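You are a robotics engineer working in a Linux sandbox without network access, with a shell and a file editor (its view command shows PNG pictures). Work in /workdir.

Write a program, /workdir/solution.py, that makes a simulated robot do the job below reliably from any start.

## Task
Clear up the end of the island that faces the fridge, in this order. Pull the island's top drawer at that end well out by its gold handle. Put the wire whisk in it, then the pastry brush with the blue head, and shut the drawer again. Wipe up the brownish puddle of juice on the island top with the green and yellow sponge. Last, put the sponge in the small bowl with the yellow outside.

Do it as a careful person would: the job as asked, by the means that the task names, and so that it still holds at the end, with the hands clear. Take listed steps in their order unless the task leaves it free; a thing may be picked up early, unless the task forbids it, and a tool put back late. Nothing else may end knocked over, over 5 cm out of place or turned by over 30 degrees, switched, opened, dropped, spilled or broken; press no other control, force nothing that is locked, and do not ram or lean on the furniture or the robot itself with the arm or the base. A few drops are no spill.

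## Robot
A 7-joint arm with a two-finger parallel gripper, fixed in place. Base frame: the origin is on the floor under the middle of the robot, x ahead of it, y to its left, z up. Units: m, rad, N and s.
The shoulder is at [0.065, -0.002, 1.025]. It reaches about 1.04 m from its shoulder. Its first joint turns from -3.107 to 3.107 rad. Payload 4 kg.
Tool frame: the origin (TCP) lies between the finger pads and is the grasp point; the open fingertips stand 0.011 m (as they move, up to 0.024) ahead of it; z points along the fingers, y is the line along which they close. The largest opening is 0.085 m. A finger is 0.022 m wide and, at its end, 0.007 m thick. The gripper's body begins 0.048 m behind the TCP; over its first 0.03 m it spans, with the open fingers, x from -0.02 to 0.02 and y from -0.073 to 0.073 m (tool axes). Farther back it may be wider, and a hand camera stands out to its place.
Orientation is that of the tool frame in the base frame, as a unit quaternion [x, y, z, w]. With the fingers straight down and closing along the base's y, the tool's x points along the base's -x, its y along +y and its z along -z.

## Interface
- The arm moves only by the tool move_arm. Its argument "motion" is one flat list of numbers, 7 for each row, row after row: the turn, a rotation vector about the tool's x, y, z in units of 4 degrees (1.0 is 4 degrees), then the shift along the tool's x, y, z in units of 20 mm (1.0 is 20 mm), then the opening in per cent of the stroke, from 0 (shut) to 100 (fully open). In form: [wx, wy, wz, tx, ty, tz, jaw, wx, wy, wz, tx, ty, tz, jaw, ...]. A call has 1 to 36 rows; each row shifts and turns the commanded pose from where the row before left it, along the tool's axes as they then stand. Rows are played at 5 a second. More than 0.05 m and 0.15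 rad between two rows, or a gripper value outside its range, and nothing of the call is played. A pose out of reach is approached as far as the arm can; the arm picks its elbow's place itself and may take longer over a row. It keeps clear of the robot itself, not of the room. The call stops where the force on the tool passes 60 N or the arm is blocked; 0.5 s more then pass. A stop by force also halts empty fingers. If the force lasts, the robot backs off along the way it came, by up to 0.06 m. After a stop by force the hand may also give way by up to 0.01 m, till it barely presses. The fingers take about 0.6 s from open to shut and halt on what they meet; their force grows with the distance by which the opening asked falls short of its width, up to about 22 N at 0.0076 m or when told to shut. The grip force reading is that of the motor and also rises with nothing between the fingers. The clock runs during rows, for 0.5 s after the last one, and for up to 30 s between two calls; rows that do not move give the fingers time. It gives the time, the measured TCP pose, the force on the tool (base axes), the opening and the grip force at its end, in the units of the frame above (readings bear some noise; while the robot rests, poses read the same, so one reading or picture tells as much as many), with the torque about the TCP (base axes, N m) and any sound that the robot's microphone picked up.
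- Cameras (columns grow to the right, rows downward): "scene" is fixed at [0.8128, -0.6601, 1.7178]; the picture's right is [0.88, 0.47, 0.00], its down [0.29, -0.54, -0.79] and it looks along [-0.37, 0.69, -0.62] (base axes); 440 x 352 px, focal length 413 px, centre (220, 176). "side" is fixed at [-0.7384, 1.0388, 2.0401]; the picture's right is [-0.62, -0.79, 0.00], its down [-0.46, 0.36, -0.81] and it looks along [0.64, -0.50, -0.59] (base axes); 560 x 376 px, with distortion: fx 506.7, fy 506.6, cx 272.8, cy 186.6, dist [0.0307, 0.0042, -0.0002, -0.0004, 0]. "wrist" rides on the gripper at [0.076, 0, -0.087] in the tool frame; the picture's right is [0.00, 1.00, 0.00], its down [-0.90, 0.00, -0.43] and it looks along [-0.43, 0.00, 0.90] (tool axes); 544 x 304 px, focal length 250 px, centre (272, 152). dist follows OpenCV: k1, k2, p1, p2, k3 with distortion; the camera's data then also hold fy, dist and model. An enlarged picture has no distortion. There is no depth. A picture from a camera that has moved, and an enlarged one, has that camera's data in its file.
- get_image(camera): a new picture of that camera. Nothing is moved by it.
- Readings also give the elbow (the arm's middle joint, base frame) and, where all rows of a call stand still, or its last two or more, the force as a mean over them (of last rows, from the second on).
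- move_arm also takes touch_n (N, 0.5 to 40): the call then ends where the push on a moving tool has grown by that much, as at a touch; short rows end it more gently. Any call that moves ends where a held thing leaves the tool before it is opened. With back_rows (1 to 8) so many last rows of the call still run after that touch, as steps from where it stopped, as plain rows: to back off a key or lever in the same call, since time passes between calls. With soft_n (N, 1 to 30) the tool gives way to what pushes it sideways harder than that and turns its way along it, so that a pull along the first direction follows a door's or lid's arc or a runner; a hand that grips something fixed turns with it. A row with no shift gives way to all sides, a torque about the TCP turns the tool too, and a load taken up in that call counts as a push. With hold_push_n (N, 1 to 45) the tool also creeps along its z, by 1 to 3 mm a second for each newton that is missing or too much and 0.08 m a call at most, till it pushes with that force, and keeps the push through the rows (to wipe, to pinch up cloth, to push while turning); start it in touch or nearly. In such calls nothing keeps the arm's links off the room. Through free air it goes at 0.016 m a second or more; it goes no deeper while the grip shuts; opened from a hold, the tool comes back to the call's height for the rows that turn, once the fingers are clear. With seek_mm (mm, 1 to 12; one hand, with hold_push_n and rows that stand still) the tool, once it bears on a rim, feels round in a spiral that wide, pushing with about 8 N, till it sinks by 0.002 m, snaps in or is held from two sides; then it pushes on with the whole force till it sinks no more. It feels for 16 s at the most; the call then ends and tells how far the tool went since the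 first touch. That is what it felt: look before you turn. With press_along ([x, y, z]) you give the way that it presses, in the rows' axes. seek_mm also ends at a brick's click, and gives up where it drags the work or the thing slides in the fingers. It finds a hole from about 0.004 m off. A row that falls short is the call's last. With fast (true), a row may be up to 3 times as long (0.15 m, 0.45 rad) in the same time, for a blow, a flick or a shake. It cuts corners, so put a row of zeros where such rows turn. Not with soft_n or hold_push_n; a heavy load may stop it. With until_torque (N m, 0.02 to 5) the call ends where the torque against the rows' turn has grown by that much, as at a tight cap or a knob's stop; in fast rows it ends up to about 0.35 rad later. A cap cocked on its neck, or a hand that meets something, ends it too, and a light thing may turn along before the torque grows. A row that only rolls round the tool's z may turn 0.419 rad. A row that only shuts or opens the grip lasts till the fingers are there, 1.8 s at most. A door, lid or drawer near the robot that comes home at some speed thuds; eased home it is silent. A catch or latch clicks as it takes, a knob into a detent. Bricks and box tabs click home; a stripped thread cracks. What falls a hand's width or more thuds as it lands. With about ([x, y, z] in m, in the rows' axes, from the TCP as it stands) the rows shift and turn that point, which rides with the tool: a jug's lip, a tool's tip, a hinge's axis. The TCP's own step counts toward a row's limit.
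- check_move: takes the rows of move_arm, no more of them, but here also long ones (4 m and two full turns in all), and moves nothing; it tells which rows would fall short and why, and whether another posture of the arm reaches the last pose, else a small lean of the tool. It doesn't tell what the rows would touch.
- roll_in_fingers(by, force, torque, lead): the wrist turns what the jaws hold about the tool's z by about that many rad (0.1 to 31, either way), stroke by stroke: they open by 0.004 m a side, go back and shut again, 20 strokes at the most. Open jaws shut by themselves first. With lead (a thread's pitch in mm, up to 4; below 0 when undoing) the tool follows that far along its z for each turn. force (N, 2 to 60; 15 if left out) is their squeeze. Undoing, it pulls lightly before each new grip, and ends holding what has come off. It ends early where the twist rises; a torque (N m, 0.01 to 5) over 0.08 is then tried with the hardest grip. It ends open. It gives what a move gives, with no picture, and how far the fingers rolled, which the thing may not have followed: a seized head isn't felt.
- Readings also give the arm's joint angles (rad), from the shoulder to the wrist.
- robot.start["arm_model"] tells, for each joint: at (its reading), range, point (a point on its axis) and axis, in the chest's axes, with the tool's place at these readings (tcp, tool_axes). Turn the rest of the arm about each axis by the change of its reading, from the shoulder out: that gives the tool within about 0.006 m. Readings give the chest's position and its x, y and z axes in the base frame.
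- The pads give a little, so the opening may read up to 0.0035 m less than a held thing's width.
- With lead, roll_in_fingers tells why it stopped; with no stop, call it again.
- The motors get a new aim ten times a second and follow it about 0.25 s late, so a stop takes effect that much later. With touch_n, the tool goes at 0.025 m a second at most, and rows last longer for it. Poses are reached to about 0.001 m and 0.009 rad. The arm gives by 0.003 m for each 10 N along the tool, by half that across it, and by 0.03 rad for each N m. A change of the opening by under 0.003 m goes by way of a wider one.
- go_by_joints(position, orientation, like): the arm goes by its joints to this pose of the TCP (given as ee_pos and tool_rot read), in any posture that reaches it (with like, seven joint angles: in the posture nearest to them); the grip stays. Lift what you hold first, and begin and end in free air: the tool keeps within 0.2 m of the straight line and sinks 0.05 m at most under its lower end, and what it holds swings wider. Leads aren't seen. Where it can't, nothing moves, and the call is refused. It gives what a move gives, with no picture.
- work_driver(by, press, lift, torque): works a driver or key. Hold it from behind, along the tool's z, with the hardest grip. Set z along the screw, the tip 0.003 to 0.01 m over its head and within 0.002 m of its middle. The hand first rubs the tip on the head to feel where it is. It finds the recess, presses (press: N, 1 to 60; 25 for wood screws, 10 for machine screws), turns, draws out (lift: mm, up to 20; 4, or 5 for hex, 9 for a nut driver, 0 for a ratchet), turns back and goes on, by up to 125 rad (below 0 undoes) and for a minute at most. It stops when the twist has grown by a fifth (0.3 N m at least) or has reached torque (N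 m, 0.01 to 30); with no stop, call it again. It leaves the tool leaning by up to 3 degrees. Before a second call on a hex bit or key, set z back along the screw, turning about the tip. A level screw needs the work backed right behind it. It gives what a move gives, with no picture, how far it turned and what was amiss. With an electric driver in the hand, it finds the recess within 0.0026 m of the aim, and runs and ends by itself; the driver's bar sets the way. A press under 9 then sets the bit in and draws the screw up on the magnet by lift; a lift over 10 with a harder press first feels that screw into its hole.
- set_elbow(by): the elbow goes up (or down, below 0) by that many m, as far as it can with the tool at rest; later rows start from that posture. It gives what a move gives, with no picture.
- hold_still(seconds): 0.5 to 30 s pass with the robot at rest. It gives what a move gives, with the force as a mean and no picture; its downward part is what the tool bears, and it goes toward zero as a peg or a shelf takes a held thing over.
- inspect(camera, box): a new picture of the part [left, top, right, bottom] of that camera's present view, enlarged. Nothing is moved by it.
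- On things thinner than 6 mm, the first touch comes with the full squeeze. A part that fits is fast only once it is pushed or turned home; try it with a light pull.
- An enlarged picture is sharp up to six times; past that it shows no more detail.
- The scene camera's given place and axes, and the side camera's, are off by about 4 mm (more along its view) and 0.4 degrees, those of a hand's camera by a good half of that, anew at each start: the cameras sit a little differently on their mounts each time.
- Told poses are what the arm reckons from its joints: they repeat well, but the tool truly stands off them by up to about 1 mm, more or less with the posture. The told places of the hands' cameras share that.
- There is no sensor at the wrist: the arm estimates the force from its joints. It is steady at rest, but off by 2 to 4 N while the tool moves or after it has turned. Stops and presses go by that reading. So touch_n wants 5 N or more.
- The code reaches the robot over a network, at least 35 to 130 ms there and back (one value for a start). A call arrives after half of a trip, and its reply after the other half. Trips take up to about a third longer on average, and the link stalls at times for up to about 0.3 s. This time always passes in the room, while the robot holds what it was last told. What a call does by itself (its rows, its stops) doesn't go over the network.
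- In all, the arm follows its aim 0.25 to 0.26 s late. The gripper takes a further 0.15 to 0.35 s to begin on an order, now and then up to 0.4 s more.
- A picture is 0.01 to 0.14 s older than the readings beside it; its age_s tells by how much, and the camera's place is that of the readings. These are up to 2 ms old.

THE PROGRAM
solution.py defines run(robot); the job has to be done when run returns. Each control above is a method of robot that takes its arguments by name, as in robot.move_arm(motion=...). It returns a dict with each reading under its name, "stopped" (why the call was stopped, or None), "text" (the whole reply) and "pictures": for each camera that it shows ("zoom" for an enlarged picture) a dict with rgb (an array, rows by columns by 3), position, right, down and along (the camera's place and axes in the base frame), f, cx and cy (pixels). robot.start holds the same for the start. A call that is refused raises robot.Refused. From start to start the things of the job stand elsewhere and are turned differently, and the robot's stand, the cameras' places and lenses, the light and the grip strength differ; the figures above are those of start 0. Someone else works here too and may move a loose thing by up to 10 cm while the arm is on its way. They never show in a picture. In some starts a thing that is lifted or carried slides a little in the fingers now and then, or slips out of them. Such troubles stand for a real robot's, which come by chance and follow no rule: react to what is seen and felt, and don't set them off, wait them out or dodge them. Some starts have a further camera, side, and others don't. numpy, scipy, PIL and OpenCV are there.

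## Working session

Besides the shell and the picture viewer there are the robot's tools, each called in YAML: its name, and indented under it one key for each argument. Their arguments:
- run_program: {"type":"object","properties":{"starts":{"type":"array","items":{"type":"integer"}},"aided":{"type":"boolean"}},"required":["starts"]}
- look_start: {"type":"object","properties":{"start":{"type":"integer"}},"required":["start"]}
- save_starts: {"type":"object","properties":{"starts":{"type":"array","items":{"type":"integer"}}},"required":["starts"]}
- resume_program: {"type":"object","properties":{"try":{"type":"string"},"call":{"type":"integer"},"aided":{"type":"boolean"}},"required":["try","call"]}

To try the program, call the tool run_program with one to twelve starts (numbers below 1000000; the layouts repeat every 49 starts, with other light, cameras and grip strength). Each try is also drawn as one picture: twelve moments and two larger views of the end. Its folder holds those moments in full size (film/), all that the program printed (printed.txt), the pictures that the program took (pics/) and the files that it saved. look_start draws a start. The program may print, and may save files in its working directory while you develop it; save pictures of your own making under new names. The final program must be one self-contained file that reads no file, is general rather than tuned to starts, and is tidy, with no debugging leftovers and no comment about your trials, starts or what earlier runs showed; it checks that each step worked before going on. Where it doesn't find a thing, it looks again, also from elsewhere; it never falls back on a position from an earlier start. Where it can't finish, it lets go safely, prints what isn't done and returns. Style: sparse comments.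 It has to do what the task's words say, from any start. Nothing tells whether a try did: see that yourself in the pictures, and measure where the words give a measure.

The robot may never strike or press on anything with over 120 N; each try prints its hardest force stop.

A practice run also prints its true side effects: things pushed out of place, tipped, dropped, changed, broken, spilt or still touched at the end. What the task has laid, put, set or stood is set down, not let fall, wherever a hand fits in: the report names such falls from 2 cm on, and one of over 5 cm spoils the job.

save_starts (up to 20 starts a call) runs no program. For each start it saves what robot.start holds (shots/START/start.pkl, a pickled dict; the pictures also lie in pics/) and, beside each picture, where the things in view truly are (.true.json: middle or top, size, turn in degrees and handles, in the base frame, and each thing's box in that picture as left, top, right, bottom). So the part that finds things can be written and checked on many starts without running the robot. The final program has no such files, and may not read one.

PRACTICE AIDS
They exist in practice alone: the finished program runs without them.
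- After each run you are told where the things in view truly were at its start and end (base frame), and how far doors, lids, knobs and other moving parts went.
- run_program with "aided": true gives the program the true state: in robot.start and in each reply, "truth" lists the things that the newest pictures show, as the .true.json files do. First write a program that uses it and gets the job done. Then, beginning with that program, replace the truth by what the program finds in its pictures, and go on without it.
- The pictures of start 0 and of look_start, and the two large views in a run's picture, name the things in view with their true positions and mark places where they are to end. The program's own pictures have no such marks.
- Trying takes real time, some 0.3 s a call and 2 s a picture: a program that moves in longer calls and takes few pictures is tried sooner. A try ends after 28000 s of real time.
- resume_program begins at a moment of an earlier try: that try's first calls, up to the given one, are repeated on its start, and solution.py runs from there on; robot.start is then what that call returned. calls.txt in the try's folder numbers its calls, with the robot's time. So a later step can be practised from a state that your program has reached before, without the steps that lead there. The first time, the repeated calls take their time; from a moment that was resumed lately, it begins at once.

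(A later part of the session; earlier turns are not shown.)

run_program:
  starts: [1450,1451,1452,1453,1454,1455,1456,1457,1458,1459,1460,1461]

```text
start 1450: the program ran to its end; ended at 299 s after 133 calls; force stops 0; side effects: none; picture: runs/099_start1450/film.png
truly, at the start (base frame, m): left top drawer middle [0.722, 0.132, 0.766], slid to 0.0 (shut 0.0, open 0.46); whisk middle [0.551, 0.504, 0.937], turned 48.0 degrees; pastry brush middle [0.51, 0.307, 0.916], turned 53.0 degrees; sponge middle [0.626, 0.155, 0.926]; cereal bowl middle [0.765, 0.487, 0.944], turned -138.0 degrees
truly, at the end (base frame, m): left top drawer middle [0.722, 0.132, 0.766], slid to 0.0 (shut 0.0, open 0.46); whisk middle [0.544, 0.218, 0.769], turned 136.0 degrees; pastry brush middle [0.633, 0.092, 0.748], turned -45.0 degrees; sponge middle [0.767, 0.488, 0.951]; cereal bowl middle [0.765, 0.487, 0.944], turned -138.0 degrees; apple middle [0.868, 0.675, 0.955], turned -45.0 degrees; serving bowl middle [0.898, 0.658, 0.96], turned -45.0 degrees; orange middle [0.936, 0.65, 0.956], turned -6.0 degrees; water jug middle [1.075, 0.481, 1.015], turned -105.0 degrees; lemon middle [1.039, 0.333, 0.938], turned -45.0 degrees
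truly, parts that move: left top drawer slides from 0 (shut) to 460 (open) mm: 0 at the start, 0 to 197 on the way, 0 at the end; kitchen scale tare button slides from 0 (shut) to 2 (open) mm: -0 at the start, -0 to -0 on the way, -0 at the end; left pantry door turns from 0 (shut) to 95 (open) degrees: 0 at the start, 0 to 0 on the way, 0 at the end; right pantry door turns from 0 (shut) to 105 (open) degrees: 0 at the start, 0 to 0 on the way, 0 at the end
All done.

start 1451: the program ran to its end; ended at 296 s after 124 calls; force stops 0; side effects: none; picture: runs/099_start1451/film.png
truly, at the start (base frame, m): left top drawer middle [0.793, -0.151, 0.766], slid to 0.0 (shut 0.0, open 0.46); whisk middle [0.696, 0.209, 0.937], turned 135.0 degrees; pastry brush middle [0.486, -0.07, 0.916], turned -92.0 degrees; sponge middle [0.626, -0.155, 0.926]; cereal bowl middle [0.927, 0.086, 0.944], turned 151.0 degrees
truly, at the end (base frame, m): left top drawer middle [0.793, -0.151, 0.766], slid to 0.0 (shut 0.0, open 0.46); whisk middle [0.785, 0.025, 0.769], turned 134.0 degrees; pastry brush middle [0.629, -0.125, 0.748], turned -45.0 degrees; sponge middle [0.93, 0.086, 0.951]; cereal bowl middle [0.927, 0.086, 0.944], turned 151.0 degrees; lemon middle [1.11, 0.05, 0.938], turned -45.0 degrees; apple middle [0.939, 0.392, 0.955], turned -45.0 degrees; serving bowl middle [0.969, 0.375, 0.96], turned -45.0 degrees; orange middle [1.007, 0.367, 0.956], turned -6.0 degrees; water jug middle [1.145, 0.198, 1.015], turned -105.0 degrees; kitchen scale middle [1.089, -0.141, 0.919], turned -45.0 degrees
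truly, parts that move: left top drawer slides from 0 (shut) to 460 (open) mm: 0 at the start, 0 to 402.1 on the way, 0 at the end; left pantry door turns from 0 (shut) to 95 (open) degrees: 0 at the start, 0 to 0 on the way, 0 at the end; right pantry door turns from 0 (shut) to 105 (open) degrees: 0 at the start, 0 to 0 on the way, 0 at the end; dial turns from 0 (shut) to 355 (open) degrees: 0 at the start, 0 to 0 on the way, 0 at the end
All done.

start 1452: the program ran to its end; ended at 294 s after 131 calls; force stops 0; side effects: none; picture: runs/099_start1452/film.png
truly, at the start (base frame, m): left top drawer middle [0.722, -0.009, 0.766], slid to 0.0 (shut 0.0, open 0.46); whisk middle [0.549, 0.298, 0.937], turned -152.0 degrees; pastry brush middle [0.438, 0.127, 0.916], turned -45.0 degrees; sponge middle [0.415, 0.056, 0.926]; cereal bowl middle [0.795, 0.291, 0.944], turned -140.0 degrees
truly, at the end (base frame, m): left top drawer middle [0.722, -0.009, 0.766], slid to 0.0 (shut 0.0, open 0.46); whisk middle [0.592, 0.051, 0.769], turned -40.0 degrees; pastry brush middle [0.558, 0.027, 0.748], turned 135.0 degrees; sponge middle [0.797, 0.291, 0.951]; cereal bowl middle [0.795, 0.291, 0.944], turned -140.0 degrees; apple middle [0.868, 0.534, 0.955], turned -45.0 degrees; serving bowl middle [0.898, 0.517, 0.96], turned -45.0 degrees; orange middle [0.936, 0.509, 0.956], turned -6.0 degrees; lemon middle [1.039, 0.191, 0.938], turned -45.0 degrees; water jug middle [1.075, 0.34, 1.015], turned -105.0 degrees
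truly, parts that move: left top drawer slides from 0 (shut) to 460 (open) mm: 0 at the start, 0 to 197.1 on the way, 0 at the end; kitchen scale tare button slides from 0 (shut) to 2 (open) mm: -0 at the start, -0 to -0 on the way, -0 at the end; right pantry door turns from 0 (shut) to 105 (open) degrees: 0 at the start, 0 to 0 on the way, 0 at the end; left pantry door turns from 0 (shut) to 95 (open) degrees: 0 at the start, 0 to 0 on the way, 0 at the end
All done.

start 1453: the program ran to its end; ended at 178 s after 83 calls; force stops 0; side effects: none; picture: runs/099_start1453/film.png
truly, at the start (base frame, m): left top drawer middle [0.652, 0.132, 0.766], slid to 0.0 (shut 0.0, open 0.46); whisk middle [0.544, 0.526, 0.937], turned 45.0 degrees; pastry brush middle [0.393, 0.177, 0.916], turned -178.0 degrees; sponge middle [0.528, 0.369, 0.926]; cereal bowl middle [0.657, 0.46, 0.944], turned 39.0 degrees
truly, at the end (base frame, m): left top drawer middle [0.652, 0.132, 0.766], slid to 0.0 (shut 0.0, open 0.46); whisk middle [0.544, 0.526, 0.937], turned 45.0 degrees; pastry brush middle [0.393, 0.177, 0.916], turned -178.0 degrees; sponge middle [0.657, 0.459, 0.951]; cereal bowl middle [0.657, 0.46, 0.944], turned 39.0 degrees; apple middle [0.797, 0.675, 0.955], turned -45.0 degrees; serving bowl middle [0.827, 0.658, 0.96], turned -45.0 degrees; orange middle [0.865, 0.65, 0.956], turned -6.0 degrees; lemon middle [0.969, 0.333, 0.938], turned -45.0 degrees
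truly, parts that move: left top drawer slides from 0 (shut) to 460 (open) mm: 0 at the start, 0 to 96.9 on the way, 0 at the end; kitchen scale tare button slides from 0 (shut) to 2 (open) mm: -0 at the start, -0 to -0 on the way, -0 at the end; right pantry door turns from 0 (shut) to 105 (open) degrees: 0 at the start, 0 to 0 on the way, 0 at the end; left pantry door turns from 0 (shut) to 95 (open) degrees: 0 at the start, 0 to 0 on the way, 0 at the end; dial turns from 0 (shut) to 355 (open) degrees: 0 at the start, 0 to 0 on the way, 0 at the end
Not done: pulling the drawer well out and putting the whisk and the brush in (it meets the robot's pedestal after 0.10 m, too little for the hand)

start 1454: the program ran to its end; ended at 284 s after 121 calls; force stops 0; side effects: none; picture: runs/099_start1454/film.png
truly, at the start (base frame, m): left top drawer middle [0.793, 0.062, 0.766], slid to 0.0 (shut 0.0, open 0.46); whisk middle [0.7, 0.46, 0.937], turned 45.0 degrees; pastry brush middle [0.646, 0.106, 0.916], turned 159.0 degrees; sponge middle [0.45, 0.219, 0.926]; cereal bowl middle [0.869, 0.307, 0.944], turned 73.0 degrees
truly, at the end (base frame, m): left top drawer middle [0.793, 0.062, 0.766], slid to 0.0 (shut 0.0, open 0.46); whisk middle [0.671, 0.198, 0.769], turned 134.0 degrees; pastry brush middle [0.653, 0.062, 0.748], turned -44.0 degrees; sponge middle [0.872, 0.309, 0.951]; cereal bowl middle [0.869, 0.307, 0.944], turned 73.0 degrees; lemon middle [1.11, 0.262, 0.938], turned -45.0 degrees; apple middle [0.939, 0.604, 0.955], turned -45.0 degrees; serving bowl middle [0.969, 0.587, 0.96], turned -45.0 degrees; water jug middle [1.145, 0.411, 1.015], turned -105.0 degrees; orange middle [1.007, 0.579, 0.956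], turned -6.0 degrees; kitchen scale middle [1.089, 0.071, 0.919], turned -45.0 degrees
truly, parts that move: left top drawer slides from 0 (shut) to 460 (open) mm: 0 at the start, 0 to 297 on the way, 0 at the end; kitchen scale tare button slides from 0 (shut) to 2 (open) mm: -0 at the start, -0 to -0 on the way, -0 at the end; right pantry door turns from 0 (shut) to 105 (open) degrees: 0 at the start, 0 to 0 on the way, 0 at the end; left pantry door turns from 0 (shut) to 95 (open) degrees: 0 at the start, 0 to 0 on the way, 0 at the end
All done.

start 1455: the program ran to its end; ended at 290 s after 133 calls; force stops 0; side effects: none; picture: runs/099_start1455/film.png
truly, at the start (base frame, m): left top drawer middle [0.318, 0.604, 0.766], slid to 0.0 (shut 0.0, open 0.46); whisk middle [0.029, 0.831, 0.937], turned 0.0 degrees; pastry brush middle [0.044, 0.432, 0.916], turned 170.0 degrees; sponge middle [0.065, 0.563, 0.926]; cereal bowl middle [0.277, 0.83, 0.944], turned 166.0 degrees
truly, at the end (base frame, m): left top drawer middle [0.318, 0.604, 0.766], slid to 0.0 (shut 0.0, open 0.46); whisk middle [0.248, 0.532, 0.767], turned -5.0 degrees; pastry brush middle [0.142, 0.495, 0.748], turned -179.0 degrees; sponge middle [0.279, 0.832, 0.951]; cereal bowl middle [0.277, 0.83, 0.944], turned 166.0 degrees; lemon middle [0.4, 0.97, 0.938], turned 0.0 degrees; kitchen scale middle [0.52, 0.82, 0.919], turned 0.0 degrees; kitchen scale tare button middle [0.575, 0.734, 0.929], slid to -0.0 (shut 0.0, open 0.002); water jug middle [0.32, 1.1, 1.015], turned -60.0 degrees
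truly, parts that move: left top drawer slides from 0 (shut) to 460 (open) mm: 0 at the start, 0 to 182.5 on the way, 0 at the end; kitchen scale tare button slides from 0 (shut) to 2 (open) mm: -0 at the start, -0 to -0 on the way, -0 at the end; right pantry door turns from 0 (shut) to 105 (open) degrees: 0 at the start, 0 to 0 on the way, 0 at the end; left pantry door turns from 0 (shut) to 95 (open) degrees: 0 at the start, 0 to 0 on the way, 0 at the end; dial turns from 0 (shut) to 355 (open) degrees: 0 at the start, 0 to 0 on the way, 0 at the end
All done.

start 1456: the program ran to its end; ended at 314 s after 141 calls; force stops 0; side effects: none; picture: runs/099_start1456/film.png
truly, at the start (base frame, m): left top drawer middle [0.652, 0.274, 0.766], slid to 0.0 (shut 0.0, open 0.46); whisk middle [0.558, 0.672, 0.937], turned 45.0 degrees; pastry brush middle [0.474, 0.3, 0.916], turned -46.0 degrees; sponge middle [0.346, 0.443, 0.926]; cereal bowl middle [0.669, 0.57, 0.944], turned 84.0 degrees
truly, at the end (base frame, m): left top drawer middle [0.652, 0.274, 0.766], slid to 0.0 (shut 0.0, open 0.46); whisk middle [0.522, 0.305, 0.769], turned 138.0 degrees; pastry brush middle [0.59, 0.197, 0.753], turned -45.0 degrees; sponge middle [0.674, 0.572, 0.951]; cereal bowl middle [0.669, 0.57, 0.944], turned 84.0 degrees; apple middle [0.797, 0.816, 0.955], turned -45.0 degrees; serving bowl middle [0.827, 0.799, 0.96], turned -45.0 degrees; lemon middle [0.969, 0.474, 0.938], turned -45.0 degrees; orange middle [0.865, 0.791, 0.956], turned -6.0 degrees; water jug middle [1.004, 0.623, 1.015], turned -105.0 degrees
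truly, parts that move: left top drawer slides from 0 (shut) to 460 (open) mm: 0 at the start, 0 to 181.7 on the way, 0 at the end; kitchen scale tare button slides from 0 (shut) to 2 (open) mm: -0 at the start, -0 to -0 on the way, -0 at the end; right pantry door turns from 0 (shut) to 105 (open) degrees: 0 at the start, 0 to 0 on the way, 0 at the end; left pantry door turns from 0 (shut) to 95 (open) degrees: 0 at the start, 0 to 0 on the way, 0 at the end
Trying again: the whisk slipped out.
All done.

start 1457: the program ran to its end; ended at 277 s after 120 calls; force stops 0; side effects: none; picture: runs/099_start1457/film.png
truly, at the start (base frame, m): left top drawer middle [0.722, 0.061, 0.766], slid to 0.0 (shut 0.0, open 0.46); whisk middle [0.629, 0.46, 0.937], turned 45.0 degrees; pastry brush middle [0.39, 0.189, 0.916], turned 160.0 degrees; sponge middle [0.679, 0.347, 0.926]; cereal bowl middle [0.848, 0.238, 0.944], turned -142.0 degrees
truly, at the end (base frame, m): left top drawer middle [0.722, 0.061, 0.766], slid to 0.0 (shut 0.0, open 0.46); whisk middle [0.587, 0.134, 0.765], turned 130.0 degrees; pastry brush middle [0.56, 0.095, 0.748], turned 135.0 degrees; sponge middle [0.848, 0.238, 0.951]; cereal bowl middle [0.848, 0.238, 0.944], turned -142.0 degrees; lemon middle [1.039, 0.262, 0.938], turned -45.0 degrees; kitchen scale middle [1.018, 0.071, 0.919], turned -45.0 degrees; kitchen scale tare button middle [0.996, -0.029, 0.929], slid to -0.0 (shut 0.0, open 0.002); water jug middle [1.075, 0.411, 1.015], turned -105.0 degrees; serving bowl middle [0.898, 0.587, 0.96], turned -45.0 degrees
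truly, parts that move: left top drawer slides from 0 (shut) to 460 (open) mm: 0 at the start, 0 to 197.1 on the way, 0 at the end; kitchen scale tare button slides from 0 (shut) to 2 (open) mm: -0 at the start, -0 to -0 on the way, -0 at the end; right pantry door turns from 0 (shut) to 105 (open) degrees: 0 at the start, 0 to 0 on the way, 0 at the end; left pantry door turns from 0 (shut) to 95 (open) degrees: 0 at the start, 0 to 0 on the way, 0 at the end; dial turns from 0 (shut) to 355 (open) degrees: 0 at the start, 0 to 0 on the way, 0 at the end
Trying again: the whisk slipped out.
The whisk already lies in the drawer.
All done.

start 1458: the program ran to its end; ended at 174 s after 85 calls; force stops 0; side effects: none; picture: runs/099_start1458/film.png
truly, at the start (base frame, m): left top drawer middle [0.652, 0.132, 0.766], slid to 0.0 (shut 0.0, open 0.46); whisk middle [0.559, 0.53, 0.937], turned 45.0 degrees; pastry brush middle [0.453, 0.164, 0.916], turned 38.0 degrees; sponge middle [0.397, 0.349, 0.926]; cereal bowl middle [0.644, 0.433, 0.944], turned 43.0 degrees
truly, at the end (base frame, m): left top drawer middle [0.652, 0.132, 0.766], slid to 0.0 (shut 0.0, open 0.46); whisk middle [0.559, 0.53, 0.937], turned 45.0 degrees; pastry brush middle [0.453, 0.164, 0.916], turned 38.0 degrees; sponge middle [0.644, 0.434, 0.95]; cereal bowl middle [0.644, 0.433, 0.944], turned 43.0 degrees; apple middle [0.797, 0.675, 0.955], turned -45.0 degrees; serving bowl middle [0.827, 0.658, 0.96], turned -45.0 degrees; orange middle [0.866, 0.65, 0.956], turned -6.0 degrees; lemon middle [0.969, 0.332, 0.938], turned -45.0 degrees; water jug middle [1.004, 0.481, 1.015], turned -105.0 degrees
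truly, parts that move: left top drawer slides from 0 (shut) to 460 (open) mm: 0 at the start, 0 to 97.2 on the way, 0 at the end; kitchen scale tare button slides from 0 (shut) to 2 (open) mm: -0 at the start, -0 to -0 on the way, -0 at the end; right pantry door turns from 0 (shut) to 105 (open) degrees: 0 at the start, 0 to 0 on the way, 0 at the end; left pantry door turns from 0 (shut) to 95 (open) degrees: 0 at the start, 0 to 0 on the way, 0 at the end
Not done: pulling the drawer well out and putting the whisk and the brush in (it meets the robot's pedestal after 0.10 m, too little for the hand)

start 1459: the program ran to its end; ended at 310 s after 137 calls; force stops 0; side effects: none; picture: runs/099_start1459/film.png
truly, at the start (base frame, m): left top drawer middle [0.793, 0.062, 0.766], slid to 0.0 (shut 0.0, open 0.46); whisk middle [0.7, 0.46, 0.937], turned 45.0 degrees; pastry brush middle [0.435, 0.26, 0.916], turned 42.0 degrees; sponge middle [0.495, 0.146, 0.926]; cereal bowl middle [0.866, 0.297, 0.944], turned 30.0 degrees
truly, at the end (base frame, m): left top drawer middle [0.793, 0.062, 0.766], slid to 0.0 (shut 0.0, open 0.46); whisk middle [0.695, 0.176, 0.768], turned 138.0 degrees; pastry brush middle [0.662, 0.041, 0.747], turned -51.0 degrees; sponge middle [0.869, 0.3, 0.951]; cereal bowl middle [0.866, 0.297, 0.944], turned 30.0 degrees; lemon middle [1.11, 0.262, 0.938], turned -45.0 degrees; apple middle [0.939, 0.604, 0.955], turned -45.0 degrees; serving bowl middle [0.969, 0.587, 0.96], turned -45.0 degrees; water jug middle [1.145, 0.411, 1.015], turned -105.0 degrees; kitchen scale middle [1.089, 0.071, 0.919], turned -45.0 degrees; orange middle [1.007, 0.579, 0.956], turned -6.0 degrees
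truly, parts that move: left top drawer slides from 0 (shut) to 460 (open) mm: 0 at the start, 0 to 297.1 on the way, 0 at the end; kitchen scale tare button slides from 0 (shut) to 2 (open) mm: -0 at the start, -0 to -0 on the way, -0 at the end; right pantry door turns from 0 (shut) to 105 (open) degrees: 0 at the start, 0 to 0 on the way, 0 at the end; left pantry door turns from 0 (shut) to 95 (open) degrees: 0 at the start, 0 to 0 on the way, 0 at the end
Trying again: the brush slipped out.
The brush already lies in the drawer.
All done.

start 1460: the program ran to its end; ended at 202 s after 95 calls; force stops 0; side effects: none; picture: runs/099_start1460/film.png
truly, at the start (base frame, m): left top drawer middle [0.418, 0.504, 0.766], slid to 0.0 (shut 0.0, open 0.46); whisk middle [0.07, 0.72, 0.937], turned 90.0 degrees; pastry brush middle [0.18, 0.361, 0.916], turned 20.0 degrees; sponge middle [0.077, 0.505, 0.926]; cereal bowl middle [0.319, 0.735, 0.944], turned 58.0 degrees
truly, at the end (base frame, m): left top drawer middle [0.418, 0.504, 0.766], slid to 0.0 (shut 0.0, open 0.46); whisk middle [0.07, 0.72, 0.937], turned 90.0 degrees; pastry brush middle [0.18, 0.361, 0.916], turned 20.0 degrees; sponge middle [0.319, 0.737, 0.95]; cereal bowl middle [0.319, 0.735, 0.944], turned 58.0 degrees; lemon middle [0.5, 0.87, 0.938], turned 0.0 degrees; kitchen scale middle [0.62, 0.72, 0.919], turned 0.0 degrees; water jug middle [0.42, 1.0, 1.015], turned -60.0 degrees; serving bowl middle [0.17, 1.0, 0.96], turned 0.0 degrees; apple middle [0.137, 0.991, 0.955], turned 0.0 degrees; orange middle [0.203, 1.021, 0.956], turned 39.0 degrees; kitchen scale tare button middle [0.675, 0.634, 0.929], slid to -0.0 (shut 0.0, open 0.002)
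truly, parts that move: left top drawer slides from 0 (shut) to 460 (open) mm: 0 at the start, 0 to 82.5 on the way, 0 at the end; kitchen scale tare button slides from 0 (shut) to 2 (open) mm: -0 at the start, -0 to -0 on the way, -0 at the end; right pantry door turns from 0 (shut) to 105 (open) degrees: 0 at the start, 0 to 0 on the way, 0 at the end; left pantry door turns from 0 (shut) to 95 (open) degrees: 0 at the start, 0 to 0 on the way, 0 at the end; dial turns from 0 (shut) to 355 (open) degrees: 0 at the start, 0 to 0 on the way, 0 at the end
Not done: pulling the drawer well out and putting the whisk and the brush in (it meets the robot's pedestal after 0.08 m, too little for the hand)

start 1461: the program ran to its end; ended at 317 s after 143 calls; force stops 0; side effects: none; picture: runs/099_start1461/film.png
truly, at the start (base frame, m): left top drawer middle [0.652, 0.274, 0.766], slid to 0.0 (shut 0.0, open 0.46); whisk middle [0.53, 0.639, 0.937], turned 49.0 degrees; pastry brush middle [0.445, 0.302, 0.916], turned -142.0 degrees; sponge middle [0.347, 0.446, 0.926]; cereal bowl middle [0.707, 0.594, 0.944], turned -45.0 degrees
truly, at the end (base frame, m): left top drawer middle [0.652, 0.274, 0.766], slid to 0.0 (shut 0.0, open 0.46); whisk middle [0.521, 0.305, 0.769], turned 139.0 degrees; pastry brush middle [0.58, 0.203, 0.748], turned 135.0 degrees; sponge middle [0.709, 0.596, 0.951]; cereal bowl middle [0.707, 0.594, 0.944], turned -45.0 degrees; apple middle [0.797, 0.816, 0.955], turned -45.0 degrees; lemon middle [0.969, 0.474, 0.938], turned -45.0 degrees; serving bowl middle [0.827, 0.799, 0.96], turned -45.0 degrees; orange middle [0.865, 0.791, 0.956], turned -6.0 degrees; water jug middle [1.004, 0.623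, 1.015], turned -105.0 degrees
truly, parts that move: left top drawer slides from 0 (shut) to 460 (open) mm: 0 at the start, 0 to 181.7 on the way, 0 at the end; kitchen scale tare button slides from 0 (shut) to 2 (open) mm: -0 at the start, -0 to -0 on the way, -0 at the end; right pantry door turns from 0 (shut) to 105 (open) degrees: 0 at the start, 0 to 0 on the way, 0 at the end; left pantry door turns from 0 (shut) to 95 (open) degrees: 0 at the start, 0 to 0 on the way, 0 at the end
All done.
```

run_program:
  starts: [1462,1463,1464,1465,1466,1467,1468,1469,1470,1471,1472,1473]

```text
start 1462: the program ran to its end; ended at 325 s after 140 calls; force stops 0; side effects: none; picture: runs/100_start1462/film.png
truly, at the start (base frame, m): left top drawer middle [0.654, -0.268, 0.766], slid to 0.0 (shut 0.0, open 0.46); whisk middle [0.87, 0.08, 0.937], turned 0.0 degrees; pastry brush middle [0.523, 0.058, 0.916], turned -56.0 degrees; sponge middle [0.804, -0.017, 0.926]; cereal bowl middle [0.874, -0.224, 0.944], turned 112.0 degrees
truly, at the end (base frame, m): left top drawer middle [0.654, -0.268, 0.766], slid to -0.0 (shut 0.0, open 0.46); whisk middle [0.652, -0.117, 0.769], turned 90.0 degrees; pastry brush middle [0.556, -0.199, 0.748], turned 90.0 degrees; sponge middle [0.878, -0.226, 0.951]; cereal bowl middle [0.874, -0.224, 0.944], turned 112.0 degrees; lemon middle [1.02, -0.35, 0.938], turned -90.0 degrees; kitchen scale middle [0.87, -0.47, 0.919], turned -90.0 degrees; kitchen scale tare button middle [0.784, -0.525, 0.929], slid to -0.0 (shut 0.0, open 0.002); water jug middle [1.15, -0.27, 1.015], turned -150.0 degrees
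truly, parts that move: left top drawer slides from 0 (shut) to 460 (open) mm: 0 at the start, 0 to 285.5 on the way, -0 at the end; kitchen scale tare button slides from 0 (shut) to 2 (open) mm: -0 at the start, -0 to -0 on the way, -0 at the end; right pantry door turns from 0 (shut) to 105 (open) degrees: 0 at the start, 0 to 0 on the way, 0 at the end; left pantry door turns from 0 (shut) to 95 (open) degrees: 0 at the start, 0 to 0 on the way, 0 at the end; dial turns from 0 (shut) to 355 (open) degrees: 0 at the start, 0 to 0 on the way, 0 at the end; blender speed dial turns from 0 (shut) to 120 (open) degrees: 0 at the start, 0 to 0 on the way, 0 at the end
All done.

start 1463: the program ran to its end; ended at 311 s after 144 calls; force stops 0; side effects: none; picture: runs/100_start1463/film.png
truly, at the start (base frame, m): left top drawer middle [0.718, 0.554, 0.766], slid to 0.0 (shut 0.0, open 0.46); whisk middle [0.37, 0.77, 0.937], turned 90.0 degrees; pastry brush middle [0.66, 0.436, 0.916], turned 31.0 degrees; sponge middle [0.376, 0.551, 0.926]; cereal bowl middle [0.623, 0.793, 0.944], turned 81.0 degrees
truly, at the end (base frame, m): left top drawer middle [0.718, 0.554, 0.766], slid to 0.0 (shut 0.0, open 0.46); whisk middle [0.586, 0.663, 0.769], turned -1.0 degrees; pastry brush middle [0.581, 0.455, 0.748], turned 0.0 degrees; sponge middle [0.629, 0.803, 0.953]; cereal bowl middle [0.623, 0.793, 0.944], turned 82.0 degrees; lemon middle [0.8, 0.92, 0.938], turned 0.0 degrees; apple middle [0.437, 1.041, 0.955], turned 0.0 degrees; serving bowl middle [0.47, 1.05, 0.96], turned 0.0 degrees; orange middle [0.503, 1.071, 0.956], turned 39.0 degrees; water jug middle [0.72, 1.05, 1.015], turned -60.0 degrees; kitchen scale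 middle [0.92, 0.77, 0.919], turned 0.0 degrees
truly, parts that move: left top drawer slides from 0 (shut) to 460 (open) mm: 0 at the start, 0 to 396.7 on the way, 0 at the end; left pantry door turns from 0 (shut) to 95 (open) degrees: 0 at the start, 0 to 0 on the way, 0 at the end; right pantry door turns from 0 (shut) to 105 (open) degrees: 0 at the start, 0 to 0 on the way, 0 at the end; kitchen scale tare button slides from 0 (shut) to 2 (open) mm: -0 at the start, -0 to -0 on the way, -0 at the end; dial turns from 0 (shut) to 355 (open) degrees: 0 at the start, 0 to 0 on the way, 0 at the end
Trying again: the arm finds no way there.
All done.

start 1464: the program ran to its end; ended at 308 s after 140 calls; force stops 0; side effects: none; picture: runs/100_start1464/film.png
truly, at the start (base frame, m): left top drawer middle [0.518, 0.604, 0.766], slid to 0.0 (shut 0.0, open 0.46); whisk middle [0.17, 0.82, 0.937], turned 90.0 degrees; pastry brush middle [0.342, 0.49, 0.916], turned -67.0 degrees; sponge middle [0.161, 0.593, 0.926]; cereal bowl middle [0.425, 0.885, 0.944], turned -5.0 degrees
truly, at the end (base frame, m): left top drawer middle [0.518, 0.604, 0.766], slid to 0.0002 (shut 0.0, open 0.46); whisk middle [0.33, 0.525, 0.756], turned 177.0 degrees; pastry brush middle [0.523, 0.503, 0.748], turned 0.0 degrees; sponge middle [0.429, 0.895, 0.953]; cereal bowl middle [0.425, 0.885, 0.944], turned -5.0 degrees; lemon middle [0.6, 0.97, 0.938], turned 0.0 degrees; serving bowl middle [0.27, 1.1, 0.96], turned 0.0 degrees; apple middle [0.237, 1.091, 0.955], turned 0.0 degrees; water jug middle [0.52, 1.1, 1.015], turned -60.0 degrees; orange middle [0.303, 1.121, 0.956], turned 39.0 degrees; kitchen scale middle [0.72, 0.82,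 0.919], turned 0.0 degrees
truly, parts that move: left top drawer slides from 0 (shut) to 460 (open) mm: 0 at the start, 0 to 182.5 on the way, 0.2 at the end; kitchen scale tare button slides from 0 (shut) to 2 (open) mm: -0 at the start, -0 to -0 on the way, -0 at the end; right pantry door turns from 0 (shut) to 105 (open) degrees: 0 at the start, 0 to 0 on the way, 0 at the end; left pantry door turns from 0 (shut) to 95 (open) degrees: 0 at the start, 0 to 0 on the way, 0 at the end; dial turns from 0 (shut) to 355 (open) degrees: 0 at the start, 0 to 0 on the way, 0 at the end
All done.

start 1465: the program ran to its end; ended at 317 s after 147 calls; force stops 0; side effects: none; picture: runs/100_start1465/film.png
truly, at the start (base frame, m): left top drawer middle [0.468, 0.654, 0.766], slid to 0.0 (shut 0.0, open 0.46); whisk middle [0.12, 0.87, 0.937], turned 90.0 degrees; pastry brush middle [0.319, 0.506, 0.916], turned -105.0 degrees; sponge middle [0.083, 0.657, 0.926]; cereal bowl middle [0.25, 0.924, 0.944], turned -3.0 degrees
truly, at the end (base frame, m): left top drawer middle [0.468, 0.654, 0.766], slid to 0.0002 (shut 0.0, open 0.46); whisk middle [0.316, 0.61, 0.769], turned -177.0 degrees; pastry brush middle [0.438, 0.579, 0.748], turned -1.0 degrees; sponge middle [0.253, 0.936, 0.954]; cereal bowl middle [0.25, 0.924, 0.944], turned -3.0 degrees; apple middle [0.187, 1.141, 0.955], turned 0.0 degrees; serving bowl middle [0.22, 1.15, 0.96], turned 0.0 degrees; orange middle [0.253, 1.171, 0.956], turned 39.0 degrees; lemon middle [0.55, 1.02, 0.938], turned 0.0 degrees
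truly, parts that move: left top drawer slides from 0 (shut) to 460 (open) mm: 0 at the start, 0 to 232.5 on the way, 0.2 at the end; right pantry door turns from 0 (shut) to 105 (open) degrees: 0 at the start, 0 to 0 on the way, 0 at the end; left pantry door turns from 0 (shut) to 95 (open) degrees: 0 at the start, 0 to 0 on the way, 0 at the end
Trying again: the brush slipped out.
All done.

start 1466: the program ran to its end; ended at 189 s after 96 calls; force stops 0; side effects: none; picture: runs/100_start1466/film.png
truly, at the start (base frame, m): left top drawer middle [0.318, 0.504, 0.766], slid to 0.0 (shut 0.0, open 0.46); whisk middle [-0.009, 0.655, 0.937], turned -179.0 degrees; pastry brush middle [0.176, 0.345, 0.916], turned -3.0 degrees; sponge middle [0.257, 0.451, 0.926]; cereal bowl middle [0.281, 0.729, 0.944], turned -93.0 degrees
truly, at the end (base frame, m): left top drawer middle [0.318, 0.504, 0.766], slid to 0.0 (shut 0.0, open 0.46); whisk middle [-0.009, 0.655, 0.937], turned -179.0 degrees; pastry brush middle [0.176, 0.345, 0.916], turned -3.0 degrees; sponge middle [0.281, 0.731, 0.95]; cereal bowl middle [0.281, 0.729, 0.944], turned -93.0 degrees; lemon middle [0.4, 0.87, 0.938], turned 0.0 degrees; kitchen scale middle [0.52, 0.72, 0.919], turned 0.0 degrees; kitchen scale tare button middle [0.575, 0.634, 0.929], slid to -0.0 (shut 0.0, open 0.002); water jug middle [0.32, 1.0, 1.015], turned -60.0 degrees; serving bowl middle [0.07, 1.0, 0.96], turned 0.0 degrees
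truly, parts that move: left top drawer slides from 0 (shut) to 460 (open) mm: 0 at the start, 0 to 82.5 on the way, 0 at the end; kitchen scale tare button slides from 0 (shut) to 2 (open) mm: -0 at the start, -0 to -0 on the way, -0 at the end; right pantry door turns from 0 (shut) to 105 (open) degrees: 0 at the start, 0 to 0 on the way, 0 at the end; left pantry door turns from 0 (shut) to 95 (open) degrees: 0 at the start, 0 to 0 on the way, 0 at the end; dial turns from 0 (shut) to 355 (open) degrees: 0 at the start, 0 to 0 on the way, 0 at the end
Not done: pulling the drawer well out and putting the whisk and the brush in (it meets the robot's pedestal after 0.08 m, too little for the hand)

start 1467: the program ran to its end; ended at 310 s after 145 calls; force stops 0; side effects: none; picture: runs/100_start1467/film.png
truly, at the start (base frame, m): left top drawer middle [0.368, 0.654, 0.766], slid to 0.0 (shut 0.0, open 0.46); whisk middle [0.02, 0.87, 0.937], turned 90.0 degrees; pastry brush middle [0.066, 0.506, 0.916], turned -133.0 degrees; sponge middle [0.055, 0.675, 0.926]; cereal bowl middle [0.276, 0.879, 0.944], turned 49.0 degrees
truly, at the end (base frame, m): left top drawer middle [0.368, 0.654, 0.766], slid to 0.0 (shut 0.0, open 0.46); whisk middle [0.184, 0.606, 0.769], turned 180.0 degrees; pastry brush middle [0.33, 0.579, 0.748], turned 180.0 degrees; sponge middle [0.279, 0.886, 0.951]; cereal bowl middle [0.276, 0.879, 0.944], turned 49.0 degrees; lemon middle [0.45, 1.02, 0.938], turned 0.0 degrees; kitchen scale middle [0.57, 0.87, 0.919], turned 0.0 degrees; kitchen scale tare button middle [0.625, 0.784, 0.929], slid to -0.0 (shut 0.0, open 0.002)
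truly, parts that move: left top drawer slides from 0 (shut) to 460 (open) mm: 0 at the start, 0 to 232.5 on the way, 0 at the end; kitchen scale tare button slides from 0 (shut) to 2 (open) mm: -0 at the start, -0 to -0 on the way, -0 at the end; right pantry door turns from 0 (shut) to 105 (open) degrees: 0 at the start, 0 to 0 on the way, 0 at the end; left pantry door turns from 0 (shut) to 95 (open) degrees: 0 at the start, 0 to 0 on the way, 0 at the end; dial turns from 0 (shut) to 355 (open) degrees: 0 at the start, 0 to 0 on the way, 0 at the end
All done.

start 1468: the program ran to its end; ended at 310 s after 143 calls; force stops 0; side effects: none; picture: runs/100_start1468/film.png
truly, at the start (base frame, m): left top drawer middle [0.722, 0.132, 0.766], slid to 0.0 (shut 0.0, open 0.46); whisk middle [0.629, 0.53, 0.937], turned 45.0 degrees; pastry brush middle [0.493, 0.217, 0.916], turned 150.0 degrees; sponge middle [0.463, 0.388, 0.926]; cereal bowl middle [0.785, 0.414, 0.944], turned 111.0 degrees
truly, at the end (base frame, m): left top drawer middle [0.722, 0.132, 0.766], slid to 0.0 (shut 0.0, open 0.46); whisk middle [0.598, 0.174, 0.769], turned 139.0 degrees; pastry brush middle [0.636, 0.089, 0.748], turned -44.0 degrees; sponge middle [0.789, 0.418, 0.951]; cereal bowl middle [0.785, 0.414, 0.944], turned 111.0 degrees; apple middle [0.868, 0.675, 0.955], turned -45.0 degrees; serving bowl middle [0.898, 0.658, 0.96], turned -45.0 degrees; lemon middle [1.039, 0.332, 0.938], turned -45.0 degrees; orange middle [0.936, 0.65, 0.956], turned -6.0 degrees; water jug middle [1.075, 0.481, 1.015], turned -105.0 degrees; kitchen scale middle [1.018, 0.141, 0.919], turned -45.0 degrees
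truly, parts that move: left top drawer slides from 0 (shut) to 460 (open) mm: 0 at the start, 0 to 197.1 on the way, 0 at the end; kitchen scale tare button slides from 0 (shut) to 2 (open) mm: -0 at the start, -0 to -0 on the way, -0 at the end; right pantry door turns from 0 (shut) to 105 (open) degrees: 0 at the start, 0 to 0 on the way, 0 at the end; left pantry door turns from 0 (shut) to 95 (open) degrees: 0 at the start, 0 to 0 on the way, 0 at the end
All done.

start 1469: the program ran to its end; ended at 315 s after 144 calls; force stops 0; side effects: none; picture: runs/100_start1469/film.png
truly, at the start (base frame, m): left top drawer middle [0.568, 0.554, 0.766], slid to 0.0 (shut 0.0, open 0.46); whisk middle [0.185, 0.751, 0.937], turned -77.0 degrees; pastry brush middle [0.355, 0.413, 0.916], turned 88.0 degrees; sponge middle [0.194, 0.4, 0.926]; cereal bowl middle [0.478, 0.775, 0.944], turned 82.0 degrees
truly, at the end (base frame, m): left top drawer middle [0.568, 0.554, 0.766], slid to 0.0001 (shut 0.0, open 0.46); whisk middle [0.397, 0.647, 0.769], turned -1.0 degrees; pastry brush middle [0.463, 0.457, 0.748], turned 0.0 degrees; sponge middle [0.482, 0.781, 0.952]; cereal bowl middle [0.478, 0.775, 0.944], turned 82.0 degrees; lemon middle [0.65, 0.92, 0.938], turned 0.0 degrees; kitchen scale middle [0.77, 0.77, 0.919], turned 0.0 degrees; apple middle [0.287, 1.041, 0.955], turned 0.0 degrees; serving bowl middle [0.32, 1.05, 0.96], turned 0.0 degrees
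truly, parts that move: left top drawer slides from 0 (shut) to 460 (open) mm: 0 at the start, 0 to 398.5 on the way, 0.1 at the end; kitchen scale tare button slides from 0 (shut) to 2 (open) mm: -0 at the start, -0 to -0 on the way, -0 at the end; right pantry door turns from 0 (shut) to 105 (open) degrees: 0 at the start, 0 to 0 on the way, 0 at the end; left pantry door turns from 0 (shut) to 95 (open) degrees: 0 at the start, 0 to 0 on the way, 0 at the end; dial turns from 0 (shut) to 355 (open) degrees: 0 at the start, 0 to 0 on the way, 0 at the end
All done.

start 1470: the program ran to its end; ended at 183 s after 92 calls; force stops 0; side effects: none; picture: runs/100_start1470/film.png
truly, at the start (base frame, m): left top drawer middle [0.581, 0.132, 0.766], slid to 0.0 (shut 0.0, open 0.46); whisk middle [0.462, 0.532, 0.937], turned -112.0 degrees; pastry brush middle [0.235, 0.259, 0.916], turned -33.0 degrees; sponge middle [0.342, 0.342, 0.926]; cereal bowl middle [0.697, 0.376, 0.944], turned 57.0 degrees
truly, at the end (base frame, m): left top drawer middle [0.581, 0.132, 0.766], slid to 0.0 (shut 0.0, open 0.46); whisk middle [0.462, 0.532, 0.937], turned -112.0 degrees; pastry brush middle [0.235, 0.259, 0.916], turned -33.0 degrees; sponge middle [0.699, 0.377, 0.951]; cereal bowl middle [0.697, 0.376, 0.944], turned 57.0 degrees; lemon middle [0.898, 0.332, 0.938], turned -45.0 degrees; water jug middle [0.933, 0.481, 1.015], turned -105.0 degrees; kitchen scale middle [0.877, 0.141, 0.919], turned -45.0 degrees; serving bowl middle [0.757, 0.658, 0.96], turned -45.0 degrees; apple middle [0.727, 0.675, 0.955], turned -45.0 degrees; orange middle [0.795, 0.65, 0.956], turned -6.0 degrees; kitchen scale tare button middle [0.855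, 0.042, 0.929], slid to -0.0 (shut 0.0, open 0.002)
truly, parts that move: left top drawer slides from 0 (shut) to 460 (open) mm: 0 at the start, 0 to 31.7 on the way, 0 at the end; kitchen scale tare button slides from 0 (shut) to 2 (open) mm: -0 at the start, -0 to -0 on the way, -0 at the end; right pantry door turns from 0 (shut) to 105 (open) degrees: 0 at the start, 0 to 0 on the way, 0 at the end; left pantry door turns from 0 (shut) to 95 (open) degrees: 0 at the start, 0 to 0 on the way, 0 at the end; dial turns from 0 (shut) to 355 (open) degrees: 0 at the start, 0 to 0 on the way, 0 at the end
Not done: pulling the drawer well out and putting the whisk and the brush in (it meets the robot's pedestal after 0.03 m, too little for the hand)

start 1471: the program ran to its end; ended at 192 s after 93 calls; force stops 0; side effects: none; picture: runs/100_start1471/film.png
truly, at the start (base frame, m): left top drawer middle [0.418, 0.504, 0.766], slid to 0.0 (shut 0.0, open 0.46); whisk middle [0.082, 0.695, 0.937], turned -55.0 degrees; pastry brush middle [0.257, 0.393, 0.916], turned 114.0 degrees; sponge middle [0.057, 0.497, 0.926]; cereal bowl middle [0.304, 0.761, 0.944], turned -31.0 degrees
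truly, at the end (base frame, m): left top drawer middle [0.418, 0.504, 0.766], slid to 0.0 (shut 0.0, open 0.46); whisk middle [0.095, 0.705, 0.935], turned -55.0 degrees; pastry brush middle [0.31, 0.394, 0.916], turned 115.0 degrees; sponge middle [0.304, 0.762, 0.95]; cereal bowl middle [0.304, 0.761, 0.944], turned -31.0 degrees; lemon middle [0.5, 0.87, 0.938], turned 0.0 degrees; water jug middle [0.42, 1.0, 1.015], turned -60.0 degrees; serving bowl middle [0.17, 1.0, 0.96], turned 0.0 degrees; apple middle [0.137, 0.991, 0.955], turned 0.0 degrees; orange middle [0.203, 1.021, 0.956], turned 39.0 degrees; kitchen scale middle [0.62, 0.72, 0.919], turned 0.0 degrees
truly, parts that move: left top drawer slides from 0 (shut) to 460 (open) mm: 0 at the start, 0 to 82.5 on the way, 0 at the end; kitchen scale tare button slides from 0 (shut) to 2 (open) mm: -0 at the start, -0 to -0 on the way, -0 at the end; right pantry door turns from 0 (shut) to 105 (open) degrees: 0 at the start, 0 to 0 on the way, 0 at the end; left pantry door turns from 0 (shut) to 95 (open) degrees: 0 at the start, 0 to 0 on the way, 0 at the end; dial turns from 0 (shut) to 355 (open) degrees: 0 at the start, 0 to 0 on the way, 0 at the end
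Not done: pulling the drawer well out and putting the whisk and the brush in (it meets the robot's pedestal after 0.08 m, too little for the hand)

start 1472: the program ran to its end; ended at 305 s after 132 calls; force stops 0; side effects: none; picture: runs/100_start1472/film.png
truly, at the start (base frame, m): left top drawer middle [0.468, 0.554, 0.766], slid to 0.0 (shut 0.0, open 0.46); whisk middle [0.136, 0.741, 0.937], turned 71.0 degrees; pastry brush middle [0.291, 0.414, 0.916], turned 92.0 degrees; sponge middle [0.154, 0.508, 0.926]; cereal bowl middle [0.392, 0.76, 0.944], turned -173.0 degrees
truly, at the end (base frame, m): left top drawer middle [0.468, 0.554, 0.766], slid to 0.0 (shut 0.0, open 0.46); whisk middle [0.513, 0.53, 0.769], turned 76.0 degrees; pastry brush middle [0.393, 0.492, 0.748], turned 100.0 degrees; sponge middle [0.393, 0.763, 0.951]; cereal bowl middle [0.392, 0.76, 0.944], turned -173.0 degrees; lemon middle [0.55, 0.92, 0.938], turned 0.0 degrees; kitchen scale middle [0.67, 0.77, 0.919], turned 0.0 degrees; water jug middle [0.47, 1.05, 1.015], turned -60.0 degrees; kitchen scale tare button middle [0.725, 0.684, 0.929], slid to -0.0 (shut 0.0, open 0.002); serving bowl middle [0.22, 1.05, 0.96], turned 0.0 degrees; apple middle [0.187, 1.041, 0.955], turned 0.0 degrees
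truly, parts that move: left top drawer slides from 0 (shut) to 460 (open) mm: 0 at the start, 0 to 132.5 on the way, 0 at the end; kitchen scale tare button slides from 0 (shut) to 2 (open) mm: -0 at the start, -0 to -0 on the way, -0 at the end; right pantry door turns from 0 (shut) to 105 (open) degrees: 0 at the start, 0 to 0 on the way, 0 at the end; left pantry door turns from 0 (shut) to 95 (open) degrees: 0 at the start, 0 to 0 on the way, 0 at the end; dial turns from 0 (shut) to 355 (open) degrees: 0 at the start, 0 to 0 on the way, 0 at the end
All done.

start 1473: the program ran to its end; ended at 166 s after 81 calls; force stops 0; side effects: none; picture: runs/100_start1473/film.png
truly, at the start (base frame, m): left top drawer middle [0.581, 0.132, 0.766], slid to 0.0 (shut 0.0, open 0.46); whisk middle [0.476, 0.521, 0.937], turned -120.0 degrees; pastry brush middle [0.254, 0.248, 0.916], turned -69.0 degrees; sponge middle [0.357, 0.326, 0.926]; cereal bowl middle [0.641, 0.422, 0.944], turned -16.0 degrees
truly, at the end (base frame, m): left top drawer middle [0.581, 0.132, 0.766], slid to 0.0 (shut 0.0, open 0.46); whisk middle [0.476, 0.521, 0.937], turned -120.0 degrees; pastry brush middle [0.299, 0.198, 0.916], turned -69.0 degrees; sponge middle [0.644, 0.423, 0.951]; cereal bowl middle [0.641, 0.422, 0.944], turned -16.0 degrees; serving bowl middle [0.756, 0.658, 0.96], turned -45.0 degrees; apple middle [0.726, 0.675, 0.955], turned -45.0 degrees; lemon middle [0.898, 0.333, 0.938], turned -45.0 degrees; orange middle [0.795, 0.65, 0.956], turned -6.0 degrees; water jug middle [0.933, 0.481, 1.015], turned -105.0 degrees; kitchen scale middle [0.877, 0.142, 0.919], turned -45.0 degrees
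truly, parts that move: left top drawer slides from 0 (shut) to 460 (open) mm: 0 at the start, 0 to 31.7 on the way, 0 at the end; kitchen scale tare button slides from 0 (shut) to 2 (open) mm: -0 at the start, -0 to -0 on the way, -0 at the end; right pantry door turns from 0 (shut) to 105 (open) degrees: 0 at the start, 0 to 0 on the way, 0 at the end; left pantry door turns from 0 (shut) to 95 (open) degrees: 0 at the start, 0 to 0 on the way, 0 at the end; dial turns from 0 (shut) to 355 (open) degrees: 0 at the start, 0 to 0 on the way, 0 at the end
Not done: pulling the drawer well out and putting the whisk and the brush in (it meets the robot's pedestal after 0.03 m, too little for the hand)
```

run_program:
  starts: [1474,1475,1476]

```text
start 1474: the program ran to its end; ended at 297 s after 137 calls; force stops 0; side effects: none; picture: runs/101_start1474/film.png
truly, at the start (base frame, m): left top drawer middle [0.722, 0.061, 0.766], slid to 0.0 (shut 0.0, open 0.46); whisk middle [0.629, 0.46, 0.937], turned 45.0 degrees; pastry brush middle [0.498, 0.089, 0.916], turned 109.0 degrees; sponge middle [0.409, 0.246, 0.926]; cereal bowl middle [0.842, 0.284, 0.944], turned -121.0 degrees
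truly, at the end (base frame, m): left top drawer middle [0.722, 0.061, 0.766], slid to 0.0 (shut 0.0, open 0.46); whisk middle [0.596, 0.103, 0.769], turned 137.0 degrees; pastry brush middle [0.63, 0.019, 0.748], turned 136.0 degrees; sponge middle [0.844, 0.286, 0.951]; cereal bowl middle [0.842, 0.284, 0.944], turned -121.0 degrees; lemon middle [1.039, 0.262, 0.938], turned -45.0 degrees; kitchen scale middle [1.018, 0.071, 0.919], turned -45.0 degrees; water jug middle [1.075, 0.411, 1.015], turned -105.0 degrees; serving bowl middle [0.898, 0.587, 0.96], turned -45.0 degrees; apple middle [0.868, 0.604, 0.955], turned -45.0 degrees; orange middle [0.936, 0.579, 0.956], turned -6.0 degrees; kitchen scale tare button middle [0.996, -0.029, 0.929], slid to -0.0 (shut 0.0, open 0.002)
truly, parts that move: left top drawer slides from 0 (shut) to 460 (open) mm: 0 at the start, 0 to 193.5 on the way, 0 at the end; kitchen scale tare button slides from 0 (shut) to 2 (open) mm: -0 at the start, -0 to -0 on the way, -0 at the end; left pantry door turns from 0 (shut) to 95 (open) degrees: 0 at the start, 0 to 0 on the way, 0 at the end; right pantry door turns from 0 (shut) to 105 (open) degrees: 0 at the start, 0 to 0 on the way, 0 at the end; dial turns from 0 (shut) to 355 (open) degrees: 0 at the start, 0 to 0 on the way, 0 at the end
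All done.

start 1475: the program ran to its end; ended at 285 s after 133 calls; force stops 0; side effects: none; picture: runs/101_start1475/film.png
truly, at the start (base frame, m): left top drawer middle [0.518, 0.604, 0.766], slid to 0.0 (shut 0.0, open 0.46); whisk middle [0.17, 0.82, 0.937], turned 90.0 degrees; pastry brush middle [0.319, 0.469, 0.916], turned 13.0 degrees; sponge middle [0.236, 0.576, 0.926]; cereal bowl middle [0.318, 0.855, 0.944], turned 117.0 degrees
truly, at the end (base frame, m): left top drawer middle [0.518, 0.604, 0.766], slid to 0.0 (shut 0.0, open 0.46); whisk middle [0.326, 0.526, 0.769], turned 180.0 degrees; pastry brush middle [0.524, 0.506, 0.748], turned -3.0 degrees; sponge middle [0.32, 0.862, 0.952]; cereal bowl middle [0.318, 0.855, 0.944], turned 117.0 degrees; apple middle [0.237, 1.091, 0.955], turned 0.0 degrees; serving bowl middle [0.27, 1.1, 0.96], turned 0.0 degrees; orange middle [0.303, 1.121, 0.956], turned 39.0 degrees
truly, parts that move: left top drawer slides from 0 (shut) to 460 (open) mm: 0 at the start, 0 to 182.5 on the way, 0 at the end; kitchen scale tare button slides from 0 (shut) to 2 (open) mm: -0 at the start, -0 to -0 on the way, -0 at the end; left pantry door turns from 0 (shut) to 95 (open) degrees: 0 at the start, 0 to 0 on the way, 0 at the end; right pantry door turns from 0 (shut) to 105 (open) degrees: 0 at the start, 0 to 0 on the way, 0 at the end
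All done.

start 1476: the program ran to its end; ended at 171 s after 80 calls; force stops 0; side effects: none; picture: runs/101_start1476/film.png
truly, at the start (base frame, m): left top drawer middle [0.418, 0.504, 0.766], slid to 0.0 (shut 0.0, open 0.46); whisk middle [0.07, 0.72, 0.937], turned 90.0 degrees; pastry brush middle [0.166, 0.342, 0.916], turned -31.0 degrees; sponge middle [0.042, 0.509, 0.926]; cereal bowl middle [0.303, 0.77, 0.944], turned 174.0 degrees
truly, at the end (base frame, m): left top drawer middle [0.418, 0.504, 0.766], slid to 0.0 (shut 0.0, open 0.46); whisk middle [0.07, 0.72, 0.937], turned 90.0 degrees; pastry brush middle [0.166, 0.342, 0.916], turned -31.0 degrees; sponge middle [0.306, 0.774, 0.951]; cereal bowl middle [0.303, 0.77, 0.944], turned 174.0 degrees; lemon middle [0.5, 0.87, 0.938], turned 0.0 degrees; water jug middle [0.42, 1.0, 1.015], turned -60.0 degrees; serving bowl middle [0.17, 1.0, 0.96], turned 0.0 degrees; apple middle [0.137, 0.991, 0.955], turned 0.0 degrees; orange middle [0.203, 1.021, 0.956], turned 39.0 degrees; kitchen scale middle [0.62, 0.72, 0.919], turned 0.0 degrees
truly, parts that move: left top drawer slides from 0 (shut) to 460 (open) mm: 0 at the start, 0 to 82.5 on the way, 0 at the end; left pantry door turns from 0 (shut) to 95 (open) degrees: 0 at the start, 0 to 0 on the way, 0 at the end; right pantry door turns from 0 (shut) to 105 (open) degrees: 0 at the start, 0 to 0 on the way, 0 at the end; kitchen scale tare button slides from 0 (shut) to 2 (open) mm: -0 at the start, -0 to -0 on the way, -0 at the end; dial turns from 0 (shut) to 355 (open) degrees: 0 at the start, 0 to 0 on the way, 0 at the end
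Not done: pulling the drawer well out and putting the whisk and the brush in (it meets the robot's pedestal after 0.08 m, too little for the hand)
```

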